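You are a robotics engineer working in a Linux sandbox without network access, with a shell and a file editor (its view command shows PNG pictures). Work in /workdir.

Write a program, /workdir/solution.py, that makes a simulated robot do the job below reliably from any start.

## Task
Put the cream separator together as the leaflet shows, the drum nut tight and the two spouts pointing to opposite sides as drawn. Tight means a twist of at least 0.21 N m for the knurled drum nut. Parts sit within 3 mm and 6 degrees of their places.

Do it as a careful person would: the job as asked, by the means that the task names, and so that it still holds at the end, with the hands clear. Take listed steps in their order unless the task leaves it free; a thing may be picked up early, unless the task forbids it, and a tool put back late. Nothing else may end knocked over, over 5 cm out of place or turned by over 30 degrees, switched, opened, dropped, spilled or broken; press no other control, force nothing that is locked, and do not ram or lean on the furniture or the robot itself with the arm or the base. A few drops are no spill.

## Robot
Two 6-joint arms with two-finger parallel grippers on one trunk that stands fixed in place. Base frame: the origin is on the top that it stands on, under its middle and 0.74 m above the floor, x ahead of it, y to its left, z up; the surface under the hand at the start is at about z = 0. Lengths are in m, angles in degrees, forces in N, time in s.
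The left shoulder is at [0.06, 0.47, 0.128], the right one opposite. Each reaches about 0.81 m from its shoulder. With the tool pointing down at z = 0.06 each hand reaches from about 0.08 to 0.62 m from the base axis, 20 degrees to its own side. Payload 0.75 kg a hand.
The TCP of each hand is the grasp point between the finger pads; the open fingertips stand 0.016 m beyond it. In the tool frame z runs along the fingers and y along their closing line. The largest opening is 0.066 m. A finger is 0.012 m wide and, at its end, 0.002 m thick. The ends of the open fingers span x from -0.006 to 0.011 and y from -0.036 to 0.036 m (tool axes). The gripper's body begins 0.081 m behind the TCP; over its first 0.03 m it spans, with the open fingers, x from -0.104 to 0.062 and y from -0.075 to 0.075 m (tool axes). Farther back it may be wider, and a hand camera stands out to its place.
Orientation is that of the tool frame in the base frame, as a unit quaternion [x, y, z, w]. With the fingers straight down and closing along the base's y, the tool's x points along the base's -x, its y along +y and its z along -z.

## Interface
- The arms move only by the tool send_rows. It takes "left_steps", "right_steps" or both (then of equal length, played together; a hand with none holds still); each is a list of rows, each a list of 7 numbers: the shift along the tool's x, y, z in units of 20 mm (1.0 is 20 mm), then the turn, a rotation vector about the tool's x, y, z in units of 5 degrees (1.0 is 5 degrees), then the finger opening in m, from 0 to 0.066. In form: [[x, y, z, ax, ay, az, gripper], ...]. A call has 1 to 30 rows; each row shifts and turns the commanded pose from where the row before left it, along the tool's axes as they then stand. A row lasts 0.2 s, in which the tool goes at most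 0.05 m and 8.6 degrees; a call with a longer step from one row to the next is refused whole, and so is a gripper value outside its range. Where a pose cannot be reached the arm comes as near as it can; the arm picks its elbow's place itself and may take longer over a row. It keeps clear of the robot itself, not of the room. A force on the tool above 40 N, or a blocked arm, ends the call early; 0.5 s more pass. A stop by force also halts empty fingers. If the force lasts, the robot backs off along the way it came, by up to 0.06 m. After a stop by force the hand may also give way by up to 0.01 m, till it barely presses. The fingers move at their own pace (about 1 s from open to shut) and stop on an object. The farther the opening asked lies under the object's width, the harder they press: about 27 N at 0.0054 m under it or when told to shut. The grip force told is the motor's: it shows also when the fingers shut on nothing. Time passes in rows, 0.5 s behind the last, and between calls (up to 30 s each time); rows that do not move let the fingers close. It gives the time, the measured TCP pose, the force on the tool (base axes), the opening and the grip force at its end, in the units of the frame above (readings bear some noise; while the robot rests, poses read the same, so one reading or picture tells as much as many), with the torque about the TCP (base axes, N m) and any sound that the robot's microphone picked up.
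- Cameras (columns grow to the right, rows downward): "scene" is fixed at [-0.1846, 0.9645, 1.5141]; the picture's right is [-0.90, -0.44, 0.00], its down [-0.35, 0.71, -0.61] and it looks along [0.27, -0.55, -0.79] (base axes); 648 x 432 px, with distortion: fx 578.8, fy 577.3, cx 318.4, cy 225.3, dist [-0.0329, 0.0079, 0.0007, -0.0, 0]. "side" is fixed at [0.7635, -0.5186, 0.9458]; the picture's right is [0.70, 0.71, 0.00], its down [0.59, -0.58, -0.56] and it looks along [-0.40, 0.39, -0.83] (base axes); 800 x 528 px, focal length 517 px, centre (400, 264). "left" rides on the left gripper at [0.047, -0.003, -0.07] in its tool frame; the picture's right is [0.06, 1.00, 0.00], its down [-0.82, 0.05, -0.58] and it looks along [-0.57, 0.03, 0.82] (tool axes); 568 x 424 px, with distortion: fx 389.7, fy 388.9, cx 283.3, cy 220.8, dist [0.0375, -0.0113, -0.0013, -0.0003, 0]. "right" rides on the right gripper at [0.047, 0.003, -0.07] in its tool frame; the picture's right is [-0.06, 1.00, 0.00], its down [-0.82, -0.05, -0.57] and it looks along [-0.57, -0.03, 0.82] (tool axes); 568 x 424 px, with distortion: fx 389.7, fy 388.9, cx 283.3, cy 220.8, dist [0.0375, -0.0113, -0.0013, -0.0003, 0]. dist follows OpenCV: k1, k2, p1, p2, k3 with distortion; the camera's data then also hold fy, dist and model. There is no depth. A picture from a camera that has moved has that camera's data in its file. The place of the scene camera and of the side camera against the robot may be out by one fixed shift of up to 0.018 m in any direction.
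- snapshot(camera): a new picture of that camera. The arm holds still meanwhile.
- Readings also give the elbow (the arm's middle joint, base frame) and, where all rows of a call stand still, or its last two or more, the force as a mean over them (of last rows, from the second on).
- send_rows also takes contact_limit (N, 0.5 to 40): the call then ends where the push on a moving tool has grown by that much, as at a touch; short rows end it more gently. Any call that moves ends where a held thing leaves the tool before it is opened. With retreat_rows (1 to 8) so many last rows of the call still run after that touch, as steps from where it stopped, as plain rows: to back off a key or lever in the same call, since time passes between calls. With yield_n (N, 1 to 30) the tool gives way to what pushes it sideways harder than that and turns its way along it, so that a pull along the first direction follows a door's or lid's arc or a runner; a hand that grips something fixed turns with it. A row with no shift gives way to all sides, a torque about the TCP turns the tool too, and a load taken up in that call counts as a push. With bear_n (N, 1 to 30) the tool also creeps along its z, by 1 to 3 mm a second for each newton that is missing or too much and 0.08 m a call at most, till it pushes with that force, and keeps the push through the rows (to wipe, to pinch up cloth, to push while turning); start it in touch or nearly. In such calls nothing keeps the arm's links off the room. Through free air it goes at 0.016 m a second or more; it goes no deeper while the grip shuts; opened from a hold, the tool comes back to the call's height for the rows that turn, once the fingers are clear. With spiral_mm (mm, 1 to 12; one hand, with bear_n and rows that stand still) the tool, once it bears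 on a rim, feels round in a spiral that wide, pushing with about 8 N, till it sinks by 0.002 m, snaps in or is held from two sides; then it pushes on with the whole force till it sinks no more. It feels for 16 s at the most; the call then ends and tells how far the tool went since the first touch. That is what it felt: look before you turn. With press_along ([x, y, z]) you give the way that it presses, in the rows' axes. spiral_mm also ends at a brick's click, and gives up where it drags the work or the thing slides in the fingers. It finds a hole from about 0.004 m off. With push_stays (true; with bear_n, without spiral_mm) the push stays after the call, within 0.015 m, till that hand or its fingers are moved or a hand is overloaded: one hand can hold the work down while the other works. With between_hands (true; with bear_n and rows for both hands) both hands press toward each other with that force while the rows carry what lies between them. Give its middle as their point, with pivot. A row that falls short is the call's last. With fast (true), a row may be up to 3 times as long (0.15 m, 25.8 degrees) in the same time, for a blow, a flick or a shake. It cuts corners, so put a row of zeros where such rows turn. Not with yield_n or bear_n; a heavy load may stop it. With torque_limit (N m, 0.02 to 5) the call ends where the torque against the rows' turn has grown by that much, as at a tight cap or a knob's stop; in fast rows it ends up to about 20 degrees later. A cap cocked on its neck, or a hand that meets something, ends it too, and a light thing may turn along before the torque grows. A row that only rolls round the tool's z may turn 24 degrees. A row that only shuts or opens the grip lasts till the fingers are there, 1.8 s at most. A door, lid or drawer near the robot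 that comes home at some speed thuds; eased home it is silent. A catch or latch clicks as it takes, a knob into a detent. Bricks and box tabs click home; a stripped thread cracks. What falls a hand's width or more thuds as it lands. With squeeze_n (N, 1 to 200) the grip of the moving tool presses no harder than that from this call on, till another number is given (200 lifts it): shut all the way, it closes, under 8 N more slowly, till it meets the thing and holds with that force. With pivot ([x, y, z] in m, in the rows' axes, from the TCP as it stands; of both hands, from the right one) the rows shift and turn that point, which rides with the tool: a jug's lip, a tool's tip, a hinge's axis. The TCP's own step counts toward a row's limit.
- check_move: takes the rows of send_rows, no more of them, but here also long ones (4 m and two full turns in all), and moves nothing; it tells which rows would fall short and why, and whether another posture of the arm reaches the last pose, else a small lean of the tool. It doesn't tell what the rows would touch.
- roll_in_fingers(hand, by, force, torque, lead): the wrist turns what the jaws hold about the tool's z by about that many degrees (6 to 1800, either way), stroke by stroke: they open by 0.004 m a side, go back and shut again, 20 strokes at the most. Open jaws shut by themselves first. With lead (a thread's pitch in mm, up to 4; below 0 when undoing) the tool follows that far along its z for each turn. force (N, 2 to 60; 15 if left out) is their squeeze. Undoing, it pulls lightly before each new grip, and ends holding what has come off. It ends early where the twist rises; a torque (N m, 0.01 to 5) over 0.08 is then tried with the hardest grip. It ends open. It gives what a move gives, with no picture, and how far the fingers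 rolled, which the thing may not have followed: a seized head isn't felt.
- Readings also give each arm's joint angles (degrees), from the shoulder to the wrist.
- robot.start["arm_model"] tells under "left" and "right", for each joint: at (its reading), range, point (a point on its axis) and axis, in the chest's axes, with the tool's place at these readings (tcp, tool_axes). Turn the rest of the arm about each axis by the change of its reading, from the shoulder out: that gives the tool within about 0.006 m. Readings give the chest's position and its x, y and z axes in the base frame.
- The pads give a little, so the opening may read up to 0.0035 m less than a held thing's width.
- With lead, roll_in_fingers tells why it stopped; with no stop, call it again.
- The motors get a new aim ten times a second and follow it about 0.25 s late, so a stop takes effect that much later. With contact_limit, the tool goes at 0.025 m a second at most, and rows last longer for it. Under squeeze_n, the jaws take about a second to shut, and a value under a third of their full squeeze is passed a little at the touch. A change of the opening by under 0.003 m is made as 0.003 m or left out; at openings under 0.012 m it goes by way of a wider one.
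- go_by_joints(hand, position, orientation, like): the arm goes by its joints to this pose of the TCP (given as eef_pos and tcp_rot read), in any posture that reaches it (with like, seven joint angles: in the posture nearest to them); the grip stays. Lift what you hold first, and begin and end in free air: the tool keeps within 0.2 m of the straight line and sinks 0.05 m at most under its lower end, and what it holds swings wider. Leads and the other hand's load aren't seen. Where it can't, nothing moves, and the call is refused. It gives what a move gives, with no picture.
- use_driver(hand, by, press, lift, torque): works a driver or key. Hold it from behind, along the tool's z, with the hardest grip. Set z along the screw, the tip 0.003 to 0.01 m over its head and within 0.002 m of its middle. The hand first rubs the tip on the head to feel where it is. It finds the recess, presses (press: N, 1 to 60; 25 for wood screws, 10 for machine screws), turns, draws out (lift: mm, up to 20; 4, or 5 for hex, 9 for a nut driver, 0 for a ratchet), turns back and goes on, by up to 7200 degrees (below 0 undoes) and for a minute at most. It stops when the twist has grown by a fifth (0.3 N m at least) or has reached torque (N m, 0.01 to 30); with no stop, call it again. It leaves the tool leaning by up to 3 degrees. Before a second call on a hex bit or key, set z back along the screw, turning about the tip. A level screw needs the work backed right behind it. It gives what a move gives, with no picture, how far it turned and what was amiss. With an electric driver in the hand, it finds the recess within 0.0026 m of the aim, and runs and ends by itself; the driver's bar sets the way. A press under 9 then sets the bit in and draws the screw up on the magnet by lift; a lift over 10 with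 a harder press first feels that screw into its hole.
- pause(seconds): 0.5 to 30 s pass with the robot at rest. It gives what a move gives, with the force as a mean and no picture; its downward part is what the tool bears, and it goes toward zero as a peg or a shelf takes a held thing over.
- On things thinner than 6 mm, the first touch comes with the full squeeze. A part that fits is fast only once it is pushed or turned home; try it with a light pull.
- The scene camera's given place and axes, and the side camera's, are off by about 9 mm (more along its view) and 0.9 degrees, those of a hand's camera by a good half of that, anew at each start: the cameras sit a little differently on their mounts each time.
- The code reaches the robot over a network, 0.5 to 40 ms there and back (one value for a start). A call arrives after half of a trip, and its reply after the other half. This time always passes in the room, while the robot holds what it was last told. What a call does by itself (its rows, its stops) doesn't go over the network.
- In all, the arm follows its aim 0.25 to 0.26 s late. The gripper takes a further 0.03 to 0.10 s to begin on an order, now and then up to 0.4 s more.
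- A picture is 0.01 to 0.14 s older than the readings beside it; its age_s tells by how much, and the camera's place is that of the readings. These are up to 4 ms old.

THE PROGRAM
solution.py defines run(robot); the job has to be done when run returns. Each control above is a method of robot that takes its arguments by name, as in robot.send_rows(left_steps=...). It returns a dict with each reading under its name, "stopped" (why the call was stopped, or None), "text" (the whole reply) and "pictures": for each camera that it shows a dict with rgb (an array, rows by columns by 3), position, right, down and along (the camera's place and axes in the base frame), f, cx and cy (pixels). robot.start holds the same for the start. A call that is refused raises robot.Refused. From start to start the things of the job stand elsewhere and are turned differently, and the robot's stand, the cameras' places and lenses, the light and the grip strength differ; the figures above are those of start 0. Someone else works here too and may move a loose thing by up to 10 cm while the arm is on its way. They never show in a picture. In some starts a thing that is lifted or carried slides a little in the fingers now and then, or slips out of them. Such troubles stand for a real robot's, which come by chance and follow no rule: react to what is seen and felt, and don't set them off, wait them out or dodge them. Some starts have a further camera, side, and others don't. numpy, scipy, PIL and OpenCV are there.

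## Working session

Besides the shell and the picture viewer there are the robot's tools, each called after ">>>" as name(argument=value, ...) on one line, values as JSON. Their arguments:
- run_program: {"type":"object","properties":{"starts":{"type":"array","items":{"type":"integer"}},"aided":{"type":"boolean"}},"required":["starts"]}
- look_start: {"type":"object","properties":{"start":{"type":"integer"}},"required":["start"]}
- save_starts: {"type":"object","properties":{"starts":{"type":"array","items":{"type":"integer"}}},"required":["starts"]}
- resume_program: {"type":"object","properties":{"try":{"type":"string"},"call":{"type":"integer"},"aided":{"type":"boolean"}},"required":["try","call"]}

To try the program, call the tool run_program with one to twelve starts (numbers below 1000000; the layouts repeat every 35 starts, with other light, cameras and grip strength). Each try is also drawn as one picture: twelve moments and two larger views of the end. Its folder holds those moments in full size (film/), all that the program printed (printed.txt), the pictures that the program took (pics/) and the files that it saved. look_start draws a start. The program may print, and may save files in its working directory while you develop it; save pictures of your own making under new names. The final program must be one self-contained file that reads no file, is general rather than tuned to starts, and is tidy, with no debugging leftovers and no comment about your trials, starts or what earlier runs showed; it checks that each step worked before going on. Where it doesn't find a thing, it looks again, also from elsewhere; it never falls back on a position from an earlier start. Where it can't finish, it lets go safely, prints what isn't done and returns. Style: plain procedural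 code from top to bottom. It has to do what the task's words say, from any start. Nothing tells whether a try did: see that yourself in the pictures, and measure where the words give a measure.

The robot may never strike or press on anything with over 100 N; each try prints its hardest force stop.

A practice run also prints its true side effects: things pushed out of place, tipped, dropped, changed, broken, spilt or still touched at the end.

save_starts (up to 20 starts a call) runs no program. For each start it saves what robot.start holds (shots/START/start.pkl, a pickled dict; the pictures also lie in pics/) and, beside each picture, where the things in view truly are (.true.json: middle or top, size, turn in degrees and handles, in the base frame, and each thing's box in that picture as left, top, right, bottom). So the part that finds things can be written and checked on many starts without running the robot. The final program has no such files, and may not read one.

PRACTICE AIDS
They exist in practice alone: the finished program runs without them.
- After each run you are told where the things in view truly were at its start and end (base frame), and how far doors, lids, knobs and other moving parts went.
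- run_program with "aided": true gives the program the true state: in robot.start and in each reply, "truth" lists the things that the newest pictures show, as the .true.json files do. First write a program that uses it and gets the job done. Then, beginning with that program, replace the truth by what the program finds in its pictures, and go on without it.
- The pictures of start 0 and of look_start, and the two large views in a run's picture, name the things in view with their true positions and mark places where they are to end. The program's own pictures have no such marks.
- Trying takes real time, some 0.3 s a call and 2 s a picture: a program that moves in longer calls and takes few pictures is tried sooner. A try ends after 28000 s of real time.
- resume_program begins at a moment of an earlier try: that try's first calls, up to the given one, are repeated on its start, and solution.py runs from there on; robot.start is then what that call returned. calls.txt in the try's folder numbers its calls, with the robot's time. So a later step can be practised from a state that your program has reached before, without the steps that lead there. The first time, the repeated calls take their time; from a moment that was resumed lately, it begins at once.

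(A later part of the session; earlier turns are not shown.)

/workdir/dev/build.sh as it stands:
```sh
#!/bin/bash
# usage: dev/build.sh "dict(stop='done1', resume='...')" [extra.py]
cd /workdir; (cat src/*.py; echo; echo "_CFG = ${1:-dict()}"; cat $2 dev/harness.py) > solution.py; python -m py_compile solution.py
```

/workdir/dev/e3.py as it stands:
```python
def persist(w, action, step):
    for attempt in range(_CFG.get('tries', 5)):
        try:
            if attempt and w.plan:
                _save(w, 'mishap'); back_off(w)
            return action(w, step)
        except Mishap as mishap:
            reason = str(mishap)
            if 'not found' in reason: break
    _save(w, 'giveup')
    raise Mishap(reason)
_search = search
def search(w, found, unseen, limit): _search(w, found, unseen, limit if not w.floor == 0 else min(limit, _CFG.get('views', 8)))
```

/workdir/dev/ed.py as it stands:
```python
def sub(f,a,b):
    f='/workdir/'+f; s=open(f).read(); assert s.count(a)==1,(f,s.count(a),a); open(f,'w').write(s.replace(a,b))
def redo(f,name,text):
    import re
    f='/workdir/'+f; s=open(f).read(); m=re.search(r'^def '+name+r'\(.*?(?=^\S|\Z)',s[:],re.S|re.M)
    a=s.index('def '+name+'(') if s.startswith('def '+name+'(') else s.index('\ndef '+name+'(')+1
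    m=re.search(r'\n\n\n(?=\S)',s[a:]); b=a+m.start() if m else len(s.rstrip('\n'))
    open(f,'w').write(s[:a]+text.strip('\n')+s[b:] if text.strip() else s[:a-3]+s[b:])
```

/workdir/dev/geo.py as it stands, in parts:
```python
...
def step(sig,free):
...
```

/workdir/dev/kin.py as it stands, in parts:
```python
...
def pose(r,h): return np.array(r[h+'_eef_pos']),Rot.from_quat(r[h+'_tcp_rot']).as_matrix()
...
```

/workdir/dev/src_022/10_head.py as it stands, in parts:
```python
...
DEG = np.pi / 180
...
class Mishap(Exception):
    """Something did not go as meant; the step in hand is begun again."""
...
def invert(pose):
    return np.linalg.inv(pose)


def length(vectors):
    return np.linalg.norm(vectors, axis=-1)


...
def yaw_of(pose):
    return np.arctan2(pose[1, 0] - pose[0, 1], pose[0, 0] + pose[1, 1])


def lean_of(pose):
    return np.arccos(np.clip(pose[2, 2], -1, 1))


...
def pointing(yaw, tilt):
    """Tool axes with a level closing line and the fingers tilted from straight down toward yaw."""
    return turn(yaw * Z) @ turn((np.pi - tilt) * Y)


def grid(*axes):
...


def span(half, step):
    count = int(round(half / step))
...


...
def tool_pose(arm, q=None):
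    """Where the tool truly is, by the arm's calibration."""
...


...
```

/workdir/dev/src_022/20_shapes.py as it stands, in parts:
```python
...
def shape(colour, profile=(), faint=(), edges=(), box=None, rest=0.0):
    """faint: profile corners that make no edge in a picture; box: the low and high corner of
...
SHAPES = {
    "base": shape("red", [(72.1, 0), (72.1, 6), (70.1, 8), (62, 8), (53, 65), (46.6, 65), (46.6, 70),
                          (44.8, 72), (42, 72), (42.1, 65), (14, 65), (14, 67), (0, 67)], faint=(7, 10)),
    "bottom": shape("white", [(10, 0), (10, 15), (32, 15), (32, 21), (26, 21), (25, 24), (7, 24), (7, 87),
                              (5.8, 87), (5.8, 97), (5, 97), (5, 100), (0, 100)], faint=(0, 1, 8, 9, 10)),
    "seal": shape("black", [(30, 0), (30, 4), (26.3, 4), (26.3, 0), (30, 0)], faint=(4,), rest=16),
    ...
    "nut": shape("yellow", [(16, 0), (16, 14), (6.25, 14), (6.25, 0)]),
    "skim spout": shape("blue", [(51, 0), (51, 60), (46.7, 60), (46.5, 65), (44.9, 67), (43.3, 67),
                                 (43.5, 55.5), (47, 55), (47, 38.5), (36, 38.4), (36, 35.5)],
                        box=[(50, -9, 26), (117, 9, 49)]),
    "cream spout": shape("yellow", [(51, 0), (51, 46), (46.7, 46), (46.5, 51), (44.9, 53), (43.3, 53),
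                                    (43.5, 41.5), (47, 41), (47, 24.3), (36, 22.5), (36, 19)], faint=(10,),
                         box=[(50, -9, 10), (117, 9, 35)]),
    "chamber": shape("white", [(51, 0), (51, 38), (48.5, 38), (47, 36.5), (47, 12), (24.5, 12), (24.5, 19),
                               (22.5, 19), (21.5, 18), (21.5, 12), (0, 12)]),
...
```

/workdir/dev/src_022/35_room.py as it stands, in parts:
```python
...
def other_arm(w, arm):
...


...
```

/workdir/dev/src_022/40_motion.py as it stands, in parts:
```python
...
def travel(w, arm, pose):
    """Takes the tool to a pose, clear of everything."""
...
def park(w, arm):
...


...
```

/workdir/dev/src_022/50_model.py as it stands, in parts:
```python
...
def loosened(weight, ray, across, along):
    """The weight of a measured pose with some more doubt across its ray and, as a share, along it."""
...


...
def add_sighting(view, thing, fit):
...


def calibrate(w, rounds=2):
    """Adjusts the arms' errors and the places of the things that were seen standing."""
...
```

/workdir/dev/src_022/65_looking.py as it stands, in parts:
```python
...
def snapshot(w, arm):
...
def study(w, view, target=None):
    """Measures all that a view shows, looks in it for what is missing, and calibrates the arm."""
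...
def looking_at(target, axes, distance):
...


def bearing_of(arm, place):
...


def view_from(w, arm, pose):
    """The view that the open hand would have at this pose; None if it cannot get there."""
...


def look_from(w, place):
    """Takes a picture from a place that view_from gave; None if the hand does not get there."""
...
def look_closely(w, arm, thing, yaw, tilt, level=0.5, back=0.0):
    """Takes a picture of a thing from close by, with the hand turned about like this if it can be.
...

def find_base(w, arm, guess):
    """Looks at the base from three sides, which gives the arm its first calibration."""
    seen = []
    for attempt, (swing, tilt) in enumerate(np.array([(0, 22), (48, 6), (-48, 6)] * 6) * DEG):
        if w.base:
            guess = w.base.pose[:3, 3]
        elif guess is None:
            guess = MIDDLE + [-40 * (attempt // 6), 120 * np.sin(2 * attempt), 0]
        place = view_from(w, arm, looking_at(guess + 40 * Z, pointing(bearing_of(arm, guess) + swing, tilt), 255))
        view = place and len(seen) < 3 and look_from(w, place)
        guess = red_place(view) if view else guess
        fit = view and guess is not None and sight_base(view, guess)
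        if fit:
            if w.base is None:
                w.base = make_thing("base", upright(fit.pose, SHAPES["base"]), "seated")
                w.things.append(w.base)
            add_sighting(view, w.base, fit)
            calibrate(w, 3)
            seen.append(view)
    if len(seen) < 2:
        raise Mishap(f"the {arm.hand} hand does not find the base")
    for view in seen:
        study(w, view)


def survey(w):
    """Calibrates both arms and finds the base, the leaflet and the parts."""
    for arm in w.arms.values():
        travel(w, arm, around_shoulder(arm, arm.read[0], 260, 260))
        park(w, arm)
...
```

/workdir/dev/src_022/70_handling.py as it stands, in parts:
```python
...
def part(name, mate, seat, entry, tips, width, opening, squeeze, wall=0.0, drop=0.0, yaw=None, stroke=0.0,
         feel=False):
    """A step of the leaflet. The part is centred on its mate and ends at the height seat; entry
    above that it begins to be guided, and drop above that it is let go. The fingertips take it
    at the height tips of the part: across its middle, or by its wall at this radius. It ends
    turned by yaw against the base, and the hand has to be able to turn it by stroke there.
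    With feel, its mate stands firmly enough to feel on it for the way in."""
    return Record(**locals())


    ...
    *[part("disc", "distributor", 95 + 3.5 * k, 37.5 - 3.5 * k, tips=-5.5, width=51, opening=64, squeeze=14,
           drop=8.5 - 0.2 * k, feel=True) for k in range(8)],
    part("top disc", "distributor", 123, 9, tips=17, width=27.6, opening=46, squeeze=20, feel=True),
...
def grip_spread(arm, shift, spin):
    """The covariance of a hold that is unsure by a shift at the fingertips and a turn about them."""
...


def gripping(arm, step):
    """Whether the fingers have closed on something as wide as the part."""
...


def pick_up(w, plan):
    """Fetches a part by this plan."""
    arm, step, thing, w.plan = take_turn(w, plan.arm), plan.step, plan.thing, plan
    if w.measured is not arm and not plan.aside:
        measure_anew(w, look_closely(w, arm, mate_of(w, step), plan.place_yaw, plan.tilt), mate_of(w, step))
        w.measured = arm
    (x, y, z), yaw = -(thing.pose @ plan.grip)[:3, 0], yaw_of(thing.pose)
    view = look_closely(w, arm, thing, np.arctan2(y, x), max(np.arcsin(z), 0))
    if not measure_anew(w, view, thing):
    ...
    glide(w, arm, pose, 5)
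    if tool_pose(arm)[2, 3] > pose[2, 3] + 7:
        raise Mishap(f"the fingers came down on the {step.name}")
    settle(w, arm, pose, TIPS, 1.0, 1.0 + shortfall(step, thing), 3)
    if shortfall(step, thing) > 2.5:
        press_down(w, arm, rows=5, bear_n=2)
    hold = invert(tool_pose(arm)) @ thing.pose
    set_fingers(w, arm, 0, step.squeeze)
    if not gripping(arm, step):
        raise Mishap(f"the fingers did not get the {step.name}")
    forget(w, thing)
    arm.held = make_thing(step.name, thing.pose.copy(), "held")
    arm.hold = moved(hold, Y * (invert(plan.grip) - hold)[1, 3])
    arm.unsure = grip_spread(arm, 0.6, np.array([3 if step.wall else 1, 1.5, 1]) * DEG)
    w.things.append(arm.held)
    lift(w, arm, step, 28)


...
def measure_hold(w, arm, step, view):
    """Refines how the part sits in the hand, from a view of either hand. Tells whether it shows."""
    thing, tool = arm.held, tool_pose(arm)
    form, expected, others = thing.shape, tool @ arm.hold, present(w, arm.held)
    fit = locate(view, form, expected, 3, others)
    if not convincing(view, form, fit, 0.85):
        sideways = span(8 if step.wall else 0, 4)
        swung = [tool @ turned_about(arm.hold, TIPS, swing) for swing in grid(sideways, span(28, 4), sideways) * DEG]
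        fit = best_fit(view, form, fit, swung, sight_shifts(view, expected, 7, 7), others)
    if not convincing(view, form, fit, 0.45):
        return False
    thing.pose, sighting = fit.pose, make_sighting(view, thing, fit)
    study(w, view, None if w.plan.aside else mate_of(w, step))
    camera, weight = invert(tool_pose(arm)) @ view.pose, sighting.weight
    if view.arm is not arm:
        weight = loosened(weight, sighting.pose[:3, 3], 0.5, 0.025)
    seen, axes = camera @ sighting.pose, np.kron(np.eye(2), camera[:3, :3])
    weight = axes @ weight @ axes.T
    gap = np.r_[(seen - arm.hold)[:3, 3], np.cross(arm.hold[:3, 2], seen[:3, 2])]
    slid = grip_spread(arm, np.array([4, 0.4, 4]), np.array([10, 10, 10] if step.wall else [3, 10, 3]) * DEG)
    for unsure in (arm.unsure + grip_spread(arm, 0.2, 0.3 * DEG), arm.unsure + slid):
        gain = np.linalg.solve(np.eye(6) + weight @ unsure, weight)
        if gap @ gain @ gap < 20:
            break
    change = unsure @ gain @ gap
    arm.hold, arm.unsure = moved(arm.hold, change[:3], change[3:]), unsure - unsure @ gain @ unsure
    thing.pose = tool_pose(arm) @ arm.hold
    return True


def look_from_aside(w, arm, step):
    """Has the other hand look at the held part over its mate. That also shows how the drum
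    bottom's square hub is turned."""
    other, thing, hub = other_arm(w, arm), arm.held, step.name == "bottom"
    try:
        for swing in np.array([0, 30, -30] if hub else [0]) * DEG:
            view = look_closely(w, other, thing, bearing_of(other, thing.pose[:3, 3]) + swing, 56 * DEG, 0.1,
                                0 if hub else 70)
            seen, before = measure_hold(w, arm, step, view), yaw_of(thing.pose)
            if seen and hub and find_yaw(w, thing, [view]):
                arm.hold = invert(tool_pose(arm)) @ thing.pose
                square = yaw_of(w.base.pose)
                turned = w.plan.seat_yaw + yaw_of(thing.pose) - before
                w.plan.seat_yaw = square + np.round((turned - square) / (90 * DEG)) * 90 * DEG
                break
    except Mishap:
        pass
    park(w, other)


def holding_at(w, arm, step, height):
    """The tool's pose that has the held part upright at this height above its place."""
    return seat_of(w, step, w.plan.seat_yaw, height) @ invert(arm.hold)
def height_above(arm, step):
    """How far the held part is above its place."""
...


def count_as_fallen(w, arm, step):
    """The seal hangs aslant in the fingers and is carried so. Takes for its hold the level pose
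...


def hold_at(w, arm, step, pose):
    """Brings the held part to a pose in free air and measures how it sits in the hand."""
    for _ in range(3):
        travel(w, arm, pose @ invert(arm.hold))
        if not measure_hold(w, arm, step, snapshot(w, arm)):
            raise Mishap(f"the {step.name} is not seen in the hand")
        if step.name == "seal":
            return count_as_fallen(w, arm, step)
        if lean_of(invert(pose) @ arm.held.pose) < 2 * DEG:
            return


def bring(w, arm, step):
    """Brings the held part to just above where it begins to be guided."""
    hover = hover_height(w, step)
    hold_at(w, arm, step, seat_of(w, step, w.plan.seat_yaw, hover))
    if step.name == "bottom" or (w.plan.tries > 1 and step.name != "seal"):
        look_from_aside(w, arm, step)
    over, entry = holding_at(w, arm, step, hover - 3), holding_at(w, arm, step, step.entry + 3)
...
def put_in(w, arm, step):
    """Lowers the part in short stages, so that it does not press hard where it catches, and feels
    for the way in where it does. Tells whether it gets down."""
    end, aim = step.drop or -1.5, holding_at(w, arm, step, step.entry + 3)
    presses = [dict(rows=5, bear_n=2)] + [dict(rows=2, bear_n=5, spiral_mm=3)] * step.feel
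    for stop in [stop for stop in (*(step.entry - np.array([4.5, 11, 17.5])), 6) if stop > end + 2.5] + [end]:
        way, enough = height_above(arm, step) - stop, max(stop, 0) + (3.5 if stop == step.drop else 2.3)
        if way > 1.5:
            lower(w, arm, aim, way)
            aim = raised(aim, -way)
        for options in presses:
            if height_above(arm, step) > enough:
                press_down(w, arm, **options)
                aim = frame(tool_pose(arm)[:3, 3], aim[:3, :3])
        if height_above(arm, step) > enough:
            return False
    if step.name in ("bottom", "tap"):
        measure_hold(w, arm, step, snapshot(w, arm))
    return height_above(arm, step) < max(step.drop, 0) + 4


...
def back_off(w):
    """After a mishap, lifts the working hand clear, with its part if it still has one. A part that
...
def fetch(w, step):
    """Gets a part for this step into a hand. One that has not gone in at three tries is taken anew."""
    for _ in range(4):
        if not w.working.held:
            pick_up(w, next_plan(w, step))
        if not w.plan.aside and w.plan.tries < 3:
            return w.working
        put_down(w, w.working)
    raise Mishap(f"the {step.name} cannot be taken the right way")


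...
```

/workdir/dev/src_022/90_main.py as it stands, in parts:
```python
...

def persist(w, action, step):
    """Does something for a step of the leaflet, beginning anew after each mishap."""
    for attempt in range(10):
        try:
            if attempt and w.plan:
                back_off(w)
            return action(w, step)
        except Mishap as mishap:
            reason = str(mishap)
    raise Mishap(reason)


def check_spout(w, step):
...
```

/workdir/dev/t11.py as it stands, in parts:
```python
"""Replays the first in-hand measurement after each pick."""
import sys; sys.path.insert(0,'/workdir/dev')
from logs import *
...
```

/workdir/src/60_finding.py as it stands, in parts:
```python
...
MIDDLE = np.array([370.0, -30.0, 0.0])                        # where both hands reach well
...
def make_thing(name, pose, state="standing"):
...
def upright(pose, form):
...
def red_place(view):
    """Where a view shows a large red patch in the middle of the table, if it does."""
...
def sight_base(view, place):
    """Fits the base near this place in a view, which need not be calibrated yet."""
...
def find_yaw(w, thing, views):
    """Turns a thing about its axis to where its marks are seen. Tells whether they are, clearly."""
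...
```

```bash
cd /workdir; cp -r src dev/src_022b; grep -n -B6 -A14 "left the tool" runs/022_start38/notes.txt | cut -c1-230 | head -70
```

```text
126-181 334   view 181 left play [-0.01  0.02  0.02  0.   -0.05 -0.03] cream spout:0.95 hood:0.96 distributor:0.81[0.  0.1 1. ] disc:0.94[ 0. -0.  0.] missed ['nut']
127-181 334   held left q 0.89 share 0.88 change [-0.16 -0.01  0.04] [ 0.02 -0.01  0.  ] fit-hold [ 0.06 -0.08 -0.03] lean [0.15 0.34] w 50.1
128-187 348   settle 5 first [ 2.19 -1.56 -0.17] end [-0.93 -0.05 -0.37] [0.17 0.12 0.03]
129-187 348 CHECKPOINT entry5 cpu 35 04:21:20 MB 253
130-188 349   state lower 7.1 [-0.01 -0.43 30.01] yaw -36.51 lean [-0.13  0.1 ] F [0.9, -1.6, 4.3] M [0.15, 0.04, -0.03] w 50.1
131-189 351   state press {'rows': 5, 'bear_n': 2} [ 0.28 -0.42 29.66] yaw -36.5 lean [-0.16  0.12] F [0.4, -0.7, 3.2] M [0.13, 0.08, 0.02] w 50.1
132:190 355   reply send_rows stopped in row 2 (left hand): the held thing left the tool; the commanded pose is now the measured one
133-190 355   state press {'rows': 2, 'bear_n': 5, 'spiral_mm': 3} [-0.11 -1.12 18.51] yaw -36.44 lean [-0.16  0.37] F [-2.7, 2.0, -1.2] M [-0.24, -0.01, -0.01] w 38.4
134-191 356   state lower 5.5 [-1.32 -1.55 19.19] yaw -36.48 lean [-0.03  0.14] F [-5.7, 6.1, -3.1] M [-0.24, 0.2, 0.0] w 37.2
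135-192 358   state press {'rows': 5, 'bear_n': 2} [-0.13 -5.1  18.04] yaw -36.39 lean [-0.46  1.15] F [-1.0, 0.4, 4.7] M [-0.25, 0.24, -0.05] w 36.1
136-193 375   state press {'rows': 2, 'bear_n': 5, 'spiral_mm': 3} [-1.08 -3.44 15.51] yaw -32.74 lean [-1.49  0.94] F [7.0, -6.8, 10.1] M [-0.12, 0.18, -0.08] w 35.8
137-193 375 MISHAP the disc does not go in
138-193 375 CHECKPOINT mishap cpu 35 04:25:11 MB 253
139-194 376   fingers (65,) width 65.0 force 0.1
140-198 381   view 198 left play [-0.01 -0.01 -0.02 -0.03 -0.01 -0.  ] base:0.99[-0.   0.  -0.1] holder:0.78 hood:0.99 missed ['nut']
141-198 381 SEAT disc False 102.0 [ -0.56   0.74 102.  ] lean [0. 0.] mate [-0.55  0.75]
142-200 385   view 200 left play [-0.   -0.01 -0.02  0.01 -0.01  0.01] base:0.99[ 0.1 -0.  -0.3] hood:1.00 missed ['nut']
143-200 385 SEAT disc 0.45 102.0 [  5.37   8.8  123.19] lean [-17.73 -11.02] mate [-0.55  0.74]
144-200 385 MISHAP the disc does not sit in its place
145-200 385 CHECKPOINT mishap cpu 39 04:26:13 MB 253
146-200 385 PLAN disc loose [413.  40. 123.] lean 21 ('left', '', 'tilt', 21, 'place', -42, 'cost', 5.8) cpu 0.19
--
167-225 478   view 225 left play [0. 0. 0. 0. 0. 0.]  missed ['nut', 'disc']
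168-225 478   held left q 0.87 share 0.90 change [ 0.27  0.08 -0.01] [-0.03  0.05  0.02] fit-hold [-0.09  0.15  0.05] lean [ 0.52 -0.06] w 50.1
169-231 491   settle 5 first [-1.09 -0.02 -1.21] end [-0.28  0.82  0.5 ] [-0.   -0.01  0.15]
170-231 491 CHECKPOINT entry5 cpu 95 04:34:22 MB 253
171-232 493   state lower 8.0 [ 1.07 -2.15 32.04] yaw 8.41 lean [-0.46  0.81] F [3.7, -5.3, 14.3] M [0.31, 0.02, 0.1] w 50.1
172-233 495   state press {'rows': 5, 'bear_n': 2} [-1.05  0.63 32.41] yaw 8.29 lean [0.12 0.01] F [-4.0, 4.4, 1.1] M [-0.09, -0.12, -0.05] w 50.1
173:234 502   reply send_rows stopped in row 2 (left hand): the held thing left the tool; the commanded pose is now the measured one
174-234 502   state press {'rows': 2, 'bear_n': 5, 'spiral_mm': 3} [ 8.53  9.7  32.03] yaw 8.29 lean [-0.15  0.01] F [1.4, -1.6, 6.6] M [0.36, -0.12, 0.09] w 41.4
175-234 502 MISHAP the disc does not go in
176-234 502 CHECKPOINT mishap cpu 95 04:37:02 MB 253
177-235 503   fingers (65,) width 65.2 force 0.1
178-239 508   view 239 left play [ 0.01 -0.01  0.01  0.    0.02 -0.02] base:1.00[-0.  0.  0.] holder:0.81 hood:0.98 missed ['nut', 'disc']
179-239 508 SEAT disc False 102.0 [ -0.53   0.73 102.  ] lean [0. 0.] mate [-0.53  0.73]
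180-241 512   view 241 left play [ 0.01 -0.01 -0.01  0.03 -0.    0.  ] base:1.00[ 0.1 -0.  -0.2] hood:0.99 missed ['nut', 'disc']
181-241 512 SEAT disc 0.82 102.0 [ 11.21   7.3  117.27] lean [-17.16  -4.87] mate [-0.53  0.73]
182-241 512 MISHAP the disc does not sit in its place
183-241 512 CHECKPOINT mishap cpu 99 04:37:43 MB 253
184-243 517   view 243 left play [-0.   -0.01 -0.02  0.02  0.    0.01] top disc:0.96 disc:0.89 disc:0.97 disc:0.92 missed ['nut', 'disc']
185-243 517   FALLEN? disc 243 11 [222. 110.  15.] [ 0.03 -0.07 -1.  ] q0.80 cpu 19.93
186-245 541   view 245 left play [ 0.01  0.    0.01  0.    0.03 -0.02] base:0.98[-0.2  0.1 -0.1] cream spout:0.93 float:0.89 missed ['nut', 'disc']
187-245 541   FALLEN disc [221.45 110.89  15.92] lean [ 2.9  -2.11] axis [ 0.05 -0.04 -1.  ] low 0.08
--
198-256 559   view 256 left play [ 0.   -0.01 -0.02  0.   -0.02 -0.  ] holder:0.98 missed ['nut', 'disc']
199-256 559   held left q 0.89 share 0.91 change [ 0.2  -0.17  0.02] [ 0.19 -0.02 -0.07] fit-hold [-0.12  0.04  0.02] lean [0.23 0.27] w 50.1
200-261 571   settle 4 first [ 0.35 -0.42  4.12] end [ 0.05 -0.28 -1.08] [ 0.4  -0.11 -0.03]
201-261 571 CHECKPOINT entry5 cpu 123 04:42:54 MB 253
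202-262 572   state lower 6.4 [-0.96 -0.37 30.57] yaw -66.76 lean [-0.05  0.41] F [6.3, -11.3, 2.8] M [0.18, 0.07, 0.02] w 50.1
203-263 574   state press {'rows': 5, 'bear_n': 2} [-0.02 -1.63 30.01] yaw -66.75 lean [-0.37  0.91] F [4.3, -9.1, 5.5] M [0.18, 0.09, 0.04] w 50.1
204:264 580   reply send_rows stopped in row 2 (left hand): the held thing left the tool; the commanded pose is now the measured one
205-264 580   state press {'rows': 2, 'bear_n': 5, 'spiral_mm': 3} [ 3.89 -1.83 25.84] yaw -66.99 lean [-2.11  1.65] F [0.6, 1.6, 3.4] M [0.13, -0.2, 0.01] w 42.3
206-265 581   state lower 6.3 [ 4.3  -2.82 29.06] yaw -66.88 lean [-0.7   0.59] F [-5.6, 7.4, 11.5] M [0.31, -0.39, 0.08] w 37.5
207-266 582   state press {'rows': 5, 'bear_n': 2} [ 3.93 -2.23 29.28] yaw -67.01 lean [-0.25 -0.  ] F [-4.0, 8.5, 5.7] M [0.16, -0.35, 0.02] w 37.5
208-267 599   state press {'rows': 2, 'bear_n': 5, 'spiral_mm': 3} [ 5.33 -2.66 32.93] yaw -67.43 lean [-0.64 -0.43] F [5.1, -1.2, 15.1] M [0.7, -0.38, 0.15] w 33.6
209-267 599 MISHAP the disc does not go in
210-267 599 CHECKPOINT giveup cpu 123 04:49:38 MB 253
211-267 599 MISHAP the disc does not go in
212-268 601   fingers (65,) width 64.7 force 0.1
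213-271 609 CHECKPOINT end cpu 123 04:50:19 MB 253
```

```bash
cd /workdir; grep -h -B4 "spiral_mm" runs/022_start{27,29,31,32,33,34,37,39,40}/notes.txt | grep -v CHECKPOINT | cut -c1-175 | grep -E "settle|state|^--" | head -90
```

```text
103 202   state lower 6.1 [ 0.08  1.07 64.7 ] yaw 3.69 lean [-0.23 -0.13] F [8.0, 8.8, 3.1] M [-0.11, 0.15, -0.01] w 19.1
104 204   state lower 6.2 [ 0.21  1.21 64.55] yaw 3.75 lean [-0.62 -0.54] F [6.4, 8.1, 5.1] M [-0.16, 0.15, 0.03] w 19.1
105 205   state press {'rows': 5, 'bear_n': 2} [ 0.31  1.39 64.44] yaw 3.74 lean [-0.68 -0.65] F [7.0, 7.2, 5.8] M [-0.13, 0.16, 0.0] w 19.1
106 213   state press {'rows': 2, 'bear_n': 5, 'spiral_mm': 3} [3.29 4.69 1.84] yaw 3.77 lean [-1.95 -1.96] F [1.2, 2.1, 3.1] M [-0.08, 0.11, -0.02] w 19.1
--
292 539   state lower 7.0 [ 0.93 -2.19 10.05] yaw 2.81 lean [-0.14  0.62] F [3.1, -5.1, 10.8] M [0.26, 0.08, -0.02] w 26.6
293 540   state press {'rows': 5, 'bear_n': 2} [ 0.76 -1.52  9.55] yaw 2.82 lean [-0.01  0.39] F [-4.0, 4.4, 2.5] M [-0.18, -0.12, 0.0] w 26.6
294 545   state press {'rows': 2, 'bear_n': 5, 'spiral_mm': 3} [ 3.29 -3.88  1.54] yaw 2.85 lean [-0.38  0.91] F [2.8, -4.2, 2.5] M [0.19, 0.17, -0.01] w 26.6
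--
135 258   state lower 7.0 [ 0.55 -1.1  36.8 ] yaw 2.83 lean [-0.    0.43] F [1.5, -2.6, 7.5] M [0.18, 0.08, -0.01] w 49.9
136 259   state press {'rows': 5, 'bear_n': 2} [ 0.55 -1.01 36.7 ] yaw 2.83 lean [0.   0.41] F [-0.6, 1.4, 5.2] M [-0.11, -0.1, -0.04] w 49.9
137 264   state press {'rows': 2, 'bear_n': 5, 'spiral_mm': 3} [ 1.77 -0.7   7.04] yaw 3.01 lean [-0.14  0.05] F [-3.1, 3.2, -0.3] M [-0.1, -0.15, 0.01] w 49.9
--
275 519   settle 5 first [ 0.52 -0.32 -1.26] end [-0.54  0.13 -0.63] [ 0.2   0.2  -0.05]
276 520   state lower 6.9 [ 0.74 -1.56 15.73] yaw 32.77 lean [-0.14  0.38] F [2.0, -4.3, 6.4] M [0.17, 0.07, 0.03] w 49.9
277 522   state press {'rows': 5, 'bear_n': 2} [ 0.79 -1.43 15.33] yaw 32.81 lean [-0.04  0.38] F [0.2, -1.5, 5.4] M [0.16, 0.09, 0.04] w 49.9
278 539   state press {'rows': 2, 'bear_n': 5, 'spiral_mm': 3} [ 2.69 -3.53  8.1 ] yaw 32.74 lean [-0.59  1.4 ] F [-0.9, -0.6, 8.3] M [-0.18, -0.03, -0.01] w 48.4
--
349 672   state lower 7.7 [ 0.42 -0.03  8.18] yaw 2.68 lean [0.19 0.19] F [0.6, -2.6, 2.3] M [0.21, 0.06, 0.01] w 35.5
350 673   state lower 2.2 [ 0.66 -0.42  4.87] yaw 2.67 lean [0.27 0.05] F [-0.3, 0.8, 2.5] M [0.21, 0.11, -0.02] w 35.5
351 674   state lower 6.4 [ 2.34 -2.76  4.05] yaw 2.7 lean [-0.14  0.71] F [1.8, -3.9, 9.6] M [0.25, 0.09, -0.03] w 35.5
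352 676   state press {'rows': 5, 'bear_n': 2} [ 1.49 -1.67  3.77] yaw 2.71 lean [0.1  0.44] F [-4.1, 5.0, 2.8] M [-0.12, -0.1, 0.01] w 35.5
353 693   state press {'rows': 2, 'bear_n': 5, 'spiral_mm': 3} [ 2.36 -3.58  3.54] yaw 1.78 lean [-0.57  1.78] F [2.7, -6.3, 12.0] M [0.13, 0.07, 0.02] w 35.5
--
297 537   settle 4 first [-1.14  0.05  2.99] end [ 0.   -0.35 -0.74] [-0.05 -0.07  0.04]
298 538   state lower 6.8 [ 1.06 -2.57  9.35] yaw -20.4 lean [-0.24  0.76] F [1.8, -5.2, 13.3] M [0.31, 0.12, 0.01] w 26.1
299 540   state press {'rows': 5, 'bear_n': 2} [0.53 0.21 7.1 ] yaw -20.36 lean [ 0.1  -0.04] F [-1.2, 1.6, 1.7] M [0.18, 0.13, 0.01] w 26.1
300 557   state press {'rows': 2, 'bear_n': 5, 'spiral_mm': 3} [ 1.34 -0.48 -0.2 ] yaw -20.32 lean [-0.09  0.78] F [2.0, -4.4, 6.4] M [-0.17, -0.04, -0.02] w 26.4
--
137 269   settle 3 first [1.06 0.29 5.04] end [-0.22  0.04 -1.36] [-0.23  0.2  -0.35]
138 270   state lower 6.1 [ 0.34 -0.31 35.72] yaw -22.06 lean [0.08 0.46] F [3.1, -5.1, 6.0] M [0.01, 0.13, 0.04] w 49.7
139 272   state press {'rows': 5, 'bear_n': 2} [ 0.31 -0.22 35.61] yaw -22.1 lean [0.09 0.42] F [-1.9, 2.1, 2.2] M [-0.22, -0.01, -0.03] w 49.7
140 291   state press {'rows': 2, 'bear_n': 5, 'spiral_mm': 3} [ 1.35 -2.09  4.4 ] yaw -22.96 lean [-0.63  0.86] F [8.1, -11.9, 11.6] M [0.07, -0.07, 0.05] w 49.3
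--
151 281   state lower 7.6 [ 0.86 -1.32 32.59] yaw -41.65 lean [-0.15  0.56] F [2.3, -3.4, 5.7] M [0.18, 0.12, -0.03] w 49.9
152 283   state press {'rows': 5, 'bear_n': 2} [ 0.9  -1.08 32.08] yaw -41.72 lean [-0.17  0.48] F [-1.2, 0.9, 4.5] M [0.0, -0.04, 0.01] w 49.9
153 298   state press {'rows': 2, 'bear_n': 5, 'spiral_mm': 3} [1.06 0.37 3.25] yaw -42.75 lean [-0.65  0.94] F [-2.5, 2.2, -1.1] M [-0.05, -0.07, -0.03] w 49.9
--
273 501   state lower 7.1 [ 0.64 -0.68 14.75] yaw -57.09 lean [-0.35  0.35] F [1.4, -2.5, 6.6] M [0.18, 0.05, -0.04] w 50.2
274 503   state press {'rows': 5, 'bear_n': 2} [ 0.84 -0.57 14.35] yaw -57.09 lean [-0.38  0.37] F [1.0, -1.1, 5.2] M [0.19, 0.08, 0.0] w 50.2
275 506   state press {'rows': 2, 'bear_n': 5, 'spiral_mm': 3} [ 0.57 -0.78 -0.66] yaw -57.2 lean [-0.45  0.49] F [-4.5, 6.0, -2.3] M [-0.17, -0.14, -0.02] w 50.2
```

```bash
cd /workdir; cat > /tmp/ed1.py <<'EOF'
import sys; sys.path.insert(0,'/workdir/dev')
from ed import *
sub('src/20_shapes.py','''    "skim spout": shape("blue", [(51, 0), (51, 60), (46.7, 60), (46.5, 65), (44.9, 67), (43.3, 67),
                                 (43.5, 55.5), (47, 55), (47, 38.5), (36, 38.4), (36, 35.5)],
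                        box=[(50, -9, 26), (117, 9, 49)]),
    "cream spout": shape("yellow", [(51, 0), (51, 46), (46.7, 46), (46.5, 51), (44.9, 53), (43.3, 53),
                                    (43.5, 41.5), (47, 41), (47, 24.3), (36, 22.5), (36, 19)], faint=(10,),
                         box=[(50, -9, 10), (117, 9, 35)]),
''','''    "skim spout": shape("blue", [(51, 0), (51, 60), (46.9, 60), (46.5, 65.5), (44.9, 67), (43.3, 66.9),
                                 (43.5, 55.5), (47, 55), (47.2, 38.4), (36, 38.4), (36, 35.5)],
                        box=[(50, -9, 26), (117, 9, 49)]),
    "cream spout": shape("yellow", [(51, 0), (51, 46), (46.9, 46), (46.5, 51.5), (44.9, 53), (43.3, 52.9),
                                    (43.5, 41.5), (47, 41), (47.2, 24.4), (36, 24.4), (36, 21.5)],
                         box=[(50, -9, 10), (117, 9, 35)]),
''')
redo('src/65_looking.py','find_base','''
def find_base(w, arm, guess):
    """Looks at the base from three sides, which gives the arm its first calibration. Until then
    the hand aims by where its own pictures show red."""
    seen, options = [], grid(span(48, 12), (6, 14, 22, 30)) * DEG
    for attempt in range(16):
        if guess is None:
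            guess = MIDDLE + [-40 * (attempt // 6), 120 * np.sin(2 * attempt), 0]
        side = np.array([(0, 22), (48, 6), (-48, 6)][(attempt + len(seen)) // 2 % 3]) * DEG
        poses = [looking_at(guess + 40 * Z, pointing(bearing_of(arm, guess) + swing, tilt), 255)
                 for swing, tilt in options[np.argsort(length(options - side))]]
        place = next(filter(None, (view_from(w, arm, pose) for pose in poses)), None)
        view = place and look_from(w, place)
        guess = view and red_place(view)
        fit = guess is not None and sight_base(view, guess)
        if fit:
            if w.base is None:
                w.base = make_thing("base", upright(fit.pose, SHAPES["base"]), "seated")
                w.things.append(w.base)
            add_sighting(view, w.base, fit)
            calibrate(w, 3)
            seen, guess = seen + [view], w.base.pose[:3, 3]
        if len(seen) == 3:
            break
    if len(seen) < 2:
        raise Mishap(f"the {arm.hand} hand does not find the base")
    for view in seen:
        study(w, view)
''')
sub('src/65_looking.py','''        find_base(w, arm, guess)
''','''        find_base(w, arm, w.base.pose[:3, 3] if w.base else guess)
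''')
sub('src/70_handling.py','''           drop=8.5 - 0.2 * k, feel=True) for k in range(8)],''','''           drop=8.5 - 0.2 * k) for k in range(8)],''')
sub('src/70_handling.py','''    With feel, its mate stands firmly enough to feel on it for the way in."""''','''    With feel, the grip and the mate are firm enough to feel for the way in."""''')
sub('src/70_handling.py','''    if view.arm is not arm:
        weight = loosened(weight, sighting.pose[:3, 3], 0.5, 0.025)
''','''    if view.arm is not arm:
        weight = loosened(weight, sighting.pose[:3, 3], 0.3, 0.025)
        arm.unsure = arm.unsure + grip_spread(arm, 0.7, 0.0)
''')
redo('src/70_handling.py','look_from_aside','''
def look_from_aside(w, arm, step):
    """Has the other hand look at the held part, and tells whether it shows. That also shows how
    the drum bottom's square hub is turned."""
    other, thing, hub, seen = other_arm(w, arm), arm.held, step.name == "bottom" and not w.plan.aside, False
    thing.pose = tool_pose(arm) @ arm.hold
    try:
        for swing in np.array([0, 30, -30] if hub else [0]) * DEG:
            view = look_closely(w, other, thing, bearing_of(other, thing.pose[:3, 3]) + swing, 56 * DEG, 0.1,
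                                0 if hub else 70)
            seen, before = measure_hold(w, arm, step, view), yaw_of(thing.pose)
            if seen and hub and find_yaw(w, thing, [view]):
                arm.hold = invert(tool_pose(arm)) @ thing.pose
                square = yaw_of(w.base.pose)
                turned = w.plan.seat_yaw + yaw_of(thing.pose) - before
                w.plan.seat_yaw = square + np.round((turned - square) / (90 * DEG)) * 90 * DEG
                break
    except Mishap:
        pass
    park(w, other)
    return seen
''')
redo('src/70_handling.py','hold_at','''
def hold_at(w, arm, step, pose):
    """Brings the held part to a pose in free air and measures how it sits in the hand. The hand's
    own camera sees little of a large part, so the other hand looks if that seems to have swung far."""
    for _ in range(3):
        travel(w, arm, pose @ invert(arm.hold))
        check_grip(arm, step)
        hold, unsure, view = arm.hold, arm.unsure, snapshot(w, arm)
        if (not measure_hold(w, arm, step, view)
                or (arm.held.shape.radius > 45 and lean_of(invert(hold) @ arm.hold) > 8 * DEG)):
            arm.hold, arm.unsure = hold, unsure
            if not (look_from_aside(w, arm, step) or measure_hold(w, arm, step, view)):
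                raise Mishap(f"the {step.name} is not seen in the hand")
        if step.name == "seal":
            return count_as_fallen(w, arm, step)
        if lean_of(invert(pose) @ arm.held.pose) < 2 * DEG:
            return
''')
sub('src/70_handling.py','''def pick_up(w, plan):''','''def check_grip(arm, step):
    if not gripping(arm, step):
        raise Mishap(f"the {step.name} is not in the fingers")


def pick_up(w, plan):''')
sub('src/70_handling.py','''    if not gripping(arm, step):
        raise Mishap(f"the fingers did not get the {step.name}")
''','''    check_grip(arm, step)
''')
sub('src/70_handling.py','''        for options in presses:
            if height_above(arm, step) > enough:
''','''        for options in presses:
            check_grip(arm, step)
            if height_above(arm, step) > enough:
''')
sub('src/70_handling.py','''    """Gets a part for this step into a hand. One that has not gone in at three tries is taken anew."""''','''    """Gets a part for this step into a hand. One that has not gone in at four tries is taken anew."""''')
sub('src/70_handling.py','w.plan.tries < 3:','w.plan.tries < 4:')
redo('src/90_main.py','persist','''
def persist(w, action, step):
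    """Does something for a step of the leaflet, beginning anew after each mishap or broken fit."""
    for attempt in range(14):
        try:
            if attempt and w.plan:
                back_off(w)
            return action(w, step)
        except (Mishap, ValueError, IndexError) as trouble:
            reason = str(trouble)
    raise Mishap(reason)
''')
EOF
python /tmp/ed1.py && dev/build.sh && cat dev/logs.py | head -40 && time python dev/t11.py "skim spout,cream spout,chamber,bowl" runs/022_start{29,31,33,37,39,40}
```

```text
import sys; sys.path.insert(0,'/workdir'); sys.path.insert(0,'/workdir/dev')
import glob,pickle
exec(''.join(open(f).read() for f in sorted(glob.glob('/workdir/src/*.py'))))
np.set_printoptions(precision=2,suppress=True,linewidth=220)
def trace(f):
    L=pickle.load(open(f+'/log.pkl','rb')); cmd={}; out=[]
    for l in L:
        a=l['args']
        if l['r'] is None: continue
        if l['name']=='go_by_joints':
            h=a['hand']; cmd[h]=frame(np.array(a['position'])*1000,Rotation.from_quat(a['orientation']).as_matrix()); out.append(dict(n=l['n'],h=h,aims=[unchain(h,cmd[h])],q=read_joints(l['r'],h),r=l['r'],args=a))
        if l['name']=='send_rows':
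            for h in HANDS:
                if h+'_steps' in a:
                    aims=[]
                    for r in a[h+'_steps']:
                        cmd[h]=cmd.get(h,read_pose(L[0]['r'],h))@frame(np.array(r[:3])*20,turn(np.array(r[3:6])*5*DEG)); aims.append(unchain(h,cmd[h]))
                    out.append(dict(n=l['n'],h=h,aims=aims,q=read_joints(l['r'],h),r=l['r'],args=a))
    return out
import json,os,time
from mont import mont
def picture(f):
    j=json.load(open(f[:-4]+'.json')); j['rgb']=cv2.imread(f)[:,:,::-1].copy(); return j
def draw(view,fits=(),scale=1,mask=True):
    im=cv2.resize(view.rgb[:,:,::-1],None,fx=scale,fy=scale,interpolation=cv2.INTER_CUBIC)
    if mask:
        cs,_=cv2.findContours(view.covered,cv2.RETR_LIST,cv2.CHAIN_APPROX_NONE); cv2.polylines(im,[(c*scale).astype(np.int32) for c in cs],True,(255,0,255))
    for f in fits:
        px,label=f[0],f[1]; col=f[2] if len(f)>2 else (0,255,0)
        for p in px:
            u=((p+.5)*scale).astype(int)
            if 0<=u[0]<im.shape[1] and 0<=u[1]<im.shape[0]: im[u[1],u[0]]=col
        if len(px) and label: u=tuple((px.mean(0)*scale).astype(int).tolist()); cv2.putText(im,label,(u[0]-30,u[1]),0,.45,(0,0,0),3); cv2.putText(im,label,(u[0]-30,u[1]),0,.45,(0,255,255),1)
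    return im
def load(f):
    n,w=pickle.load(open(f,'rb'))
    for t in w.things + w.fixtures: t.shape = SHAPES[t.name]
    vars(w).setdefault('last_seen', {}); vars(w).setdefault('leaflet', [t for t in w.fixtures if t.name == 'leaflet'][0])
    return w
def revive(v,*runs):
022_start29 512 skim spout tilt 7 q0.56 n446 [ 2.9 -1.9 -2.5] [2.4 1.1 1.4] res [-0.1 -0.3  0.5] 3.0s
022_start29 532 cream spout tilt 14 q0.61 n358 [-2.8  1.1 -0.5] [-1.6  0.9  3. ] res [ 0.4  0.6 -0.9] 2.4s
022_start29 552 chamber tilt 14 q0.77 n419 [-3.3  0.8 -1.3] [-0.8  0.   2.5] res [0.1 0.  0. ] 3.3s
022_start29 586 bowl tilt 21 q0.69 n223 [-0.2 -0.3  0.8] [ 0.7 -0.1 -0. ] res [-0.1 -0.1  0.1] 1.8s
022_start31 549 skim spout tilt 35 q0.79 n553 [-5.5  5.3 -2.8] [-4.3 -1.   3.7] res [-0.1 -0.1  0.1] 2.5s
022_start33 539 skim spout tilt 7 q0.71 n318 [ 0.6 -0.5  0.2] [-0.   0.8  0.2] res [ 0.1  0.  -0.2] 2.2s
022_start33 556 cream spout tilt 14 q0.71 n301 [-7.3  4.2 -2.9] [-4.9 -1.   5.5] res [ 0.1 -0.   0. ] 2.7s
022_start33 579 chamber tilt 14 q0.78 n483 [ 1.3  0.6 -0.1] [-0.4 -0.2  1.2] res [-0.2 -0.2  0.3] 3.9s
022_start33 625 bowl tilt 21 q0.79 n216 [-9.9  2.6 -1.1] [-1.3 -0.4  5.6] res [-0.  -0.1  0.1] 2.3s
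022_start37 531 skim spout tilt 21 q0.50 n494 [ 0.5 -1.7 -0.3] [ 0.9  1.3 -0.9] res [ 0.6 -0.6 -1.2] 2.8s
022_start37 551 cream spout tilt 28 q0.76 n682 [-0.9 -0.7 -1.3] [ 1.8 -0.2 -0.6] res [-0.1 -0.   0.1] 3.6s
022_start37 576 chamber tilt 28 q0.87 n721 [-0.8  1.1 -1.7] [-2.3 -0.2  0.7] res [ 0.1  0.1 -0.1] 3.5s
022_start37 620 bowl tilt 35 q0.90 n212 [ 5.5 -1.1 -2.3] [-1.4  0.  -3.3] res [-0.1 -0.2  0.2] 0.1s
022_start39 498 skim spout tilt 7 q0.62 n391 [-3.6 -0.4 -1.2] [ 1.1 -0.1 -2.6] res [-0.1 -0.1  0.4] 2.6s
022_start39 523 cream spout tilt 14 q0.68 n396 [ 1.1  0.7 -0.6] [-0.9  0.3 -0.7] res [-0.   0.  -0.1] 2.7s
022_start39 542 chamber tilt 14 q0.77 n584 [1.3 1.4 0.4] [-0.8  0.1  1.1] res [-0.3 -0.1  0.3] 3.6s
022_start39 580 bowl tilt 21 q0.69 n233 [7.8 3.7 1.4] [-1.8 -0.5  5.3] res [-0.2 -0.1  0.2] 2.2s
022_start40 531 skim spout tilt 7 q0.69 n708 [-2.4 -2.3 -2. ] [ 2.3 -0.4 -1.5] res [-0.  0.  0.] 2.6s
022_start40 556 cream spout tilt 14 q0.75 n754 [-2.  -0.4 -1. ] [ 0.8 -0.5 -1.2] res [-0.2 -0.1  0.4] 2.3s
022_start40 572 chamber tilt 7 q0.73 n770 [-2.3 -0.1 -0.3] [-0.   0.2 -1.8] res [ 0.   0.1 -0. ] 2.7s
022_start40 624 bowl tilt 21 q0.83 n392 [-10.8  -2.6  -2.1] [ 1.6 -0.8 -4.7] res [-0.1 -0.   0.1] 2.0s
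real	0m56.261s
user	1m45.330s
sys	0m0.418s
```

```bash
cd /workdir; SHOW="29:512 37:531 29:532 39:498 33:539 39:523" python dev/t11.py "skim spout,cream spout" runs/022_start{29,33,37,39} >/dev/null
```

```text
(no output)
```

View /workdir/dev/v/a.png

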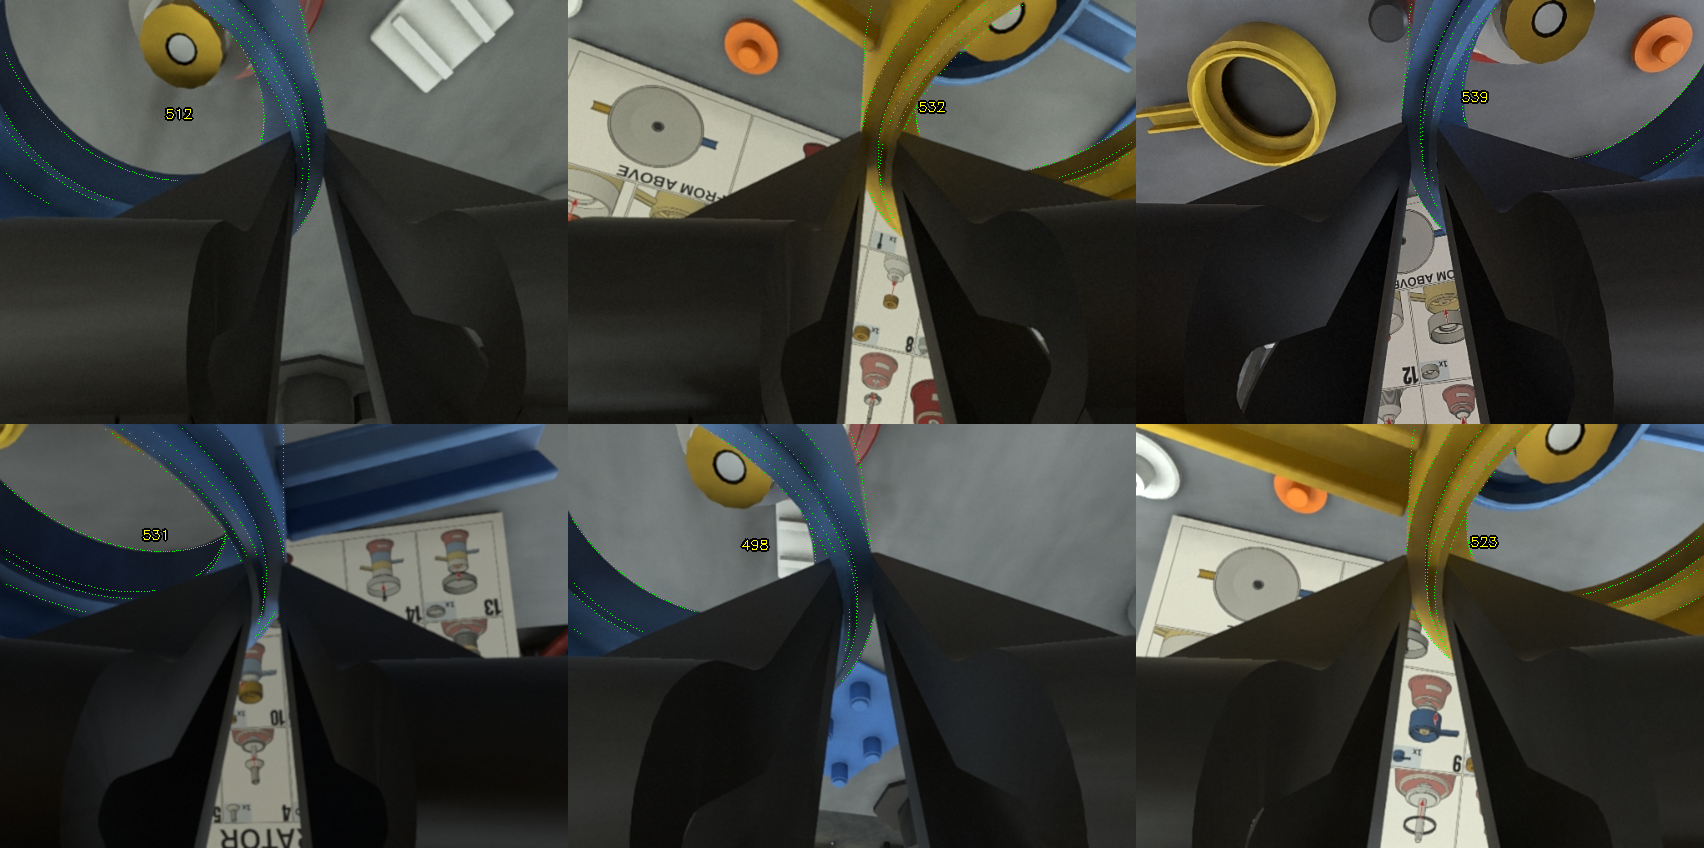

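```bash
cd /workdir; (DROPS="{}" EXTRA=/workdir/dev/e3.py CFG="dict(only=[0,1,2,3,14])" timeout 400 python dev/fake.py 13 2>&1 | tail -5; grep -E "MISHAP|Trace|SURVEY" /tmp/fake13/notes.txt | cut -c1-150)
dev/build.sh "dict(wall=2300, drop=[3,0,3,19], per={71:dict(drop=[3,0,3,13,3,17]),63:dict(drop=[19,3,2,3,1,3]),43:dict(drop=[3,12,3,11,18,3]),44:dict(drop=[17,3,0,3,14,3]),45:dict(drop=[3,1,3,19,16,3]),46:dict(drop=[2,3,13,3,15,3]),47:dict(drop=[3,11,3,12,0,3]),48:dict(drop=[0,3,17,3,18,3]),49:dict(drop=[3,19,3,2,14,3]),50:dict(drop=[13,3,1,3,16,3]),51:dict(drop=[3,15,3,11,19,3]),52:dict(drop=[12,3,17,3,2,3])})" dev/e5.py
```

```text
<string>:433: RuntimeWarning: invalid value encountered in cast
Stopped, since the seal is not where it was. Not done: seal, distributor, disc, skim spout.
calls 139 t 223.8 cpu 47 steps 1
13 closest (7.5, 83)
73 118 SURVEY 30 missing ['bowl'] base [406. -73.] h0.5|hood [425.  53.] h3.3|float [ 519. -106.] h5.0|holder [ 552. -301.] h4.4|tap [ 442. -184.] h2.
104 171 MISHAP the seal is not where it was
112 182 MISHAP the seal is not where it was
120 193 MISHAP the seal is not where it was
128 204 MISHAP the seal is not where it was
136 215 MISHAP the seal is not where it was
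136 215 MISHAP the seal is not where it was
```

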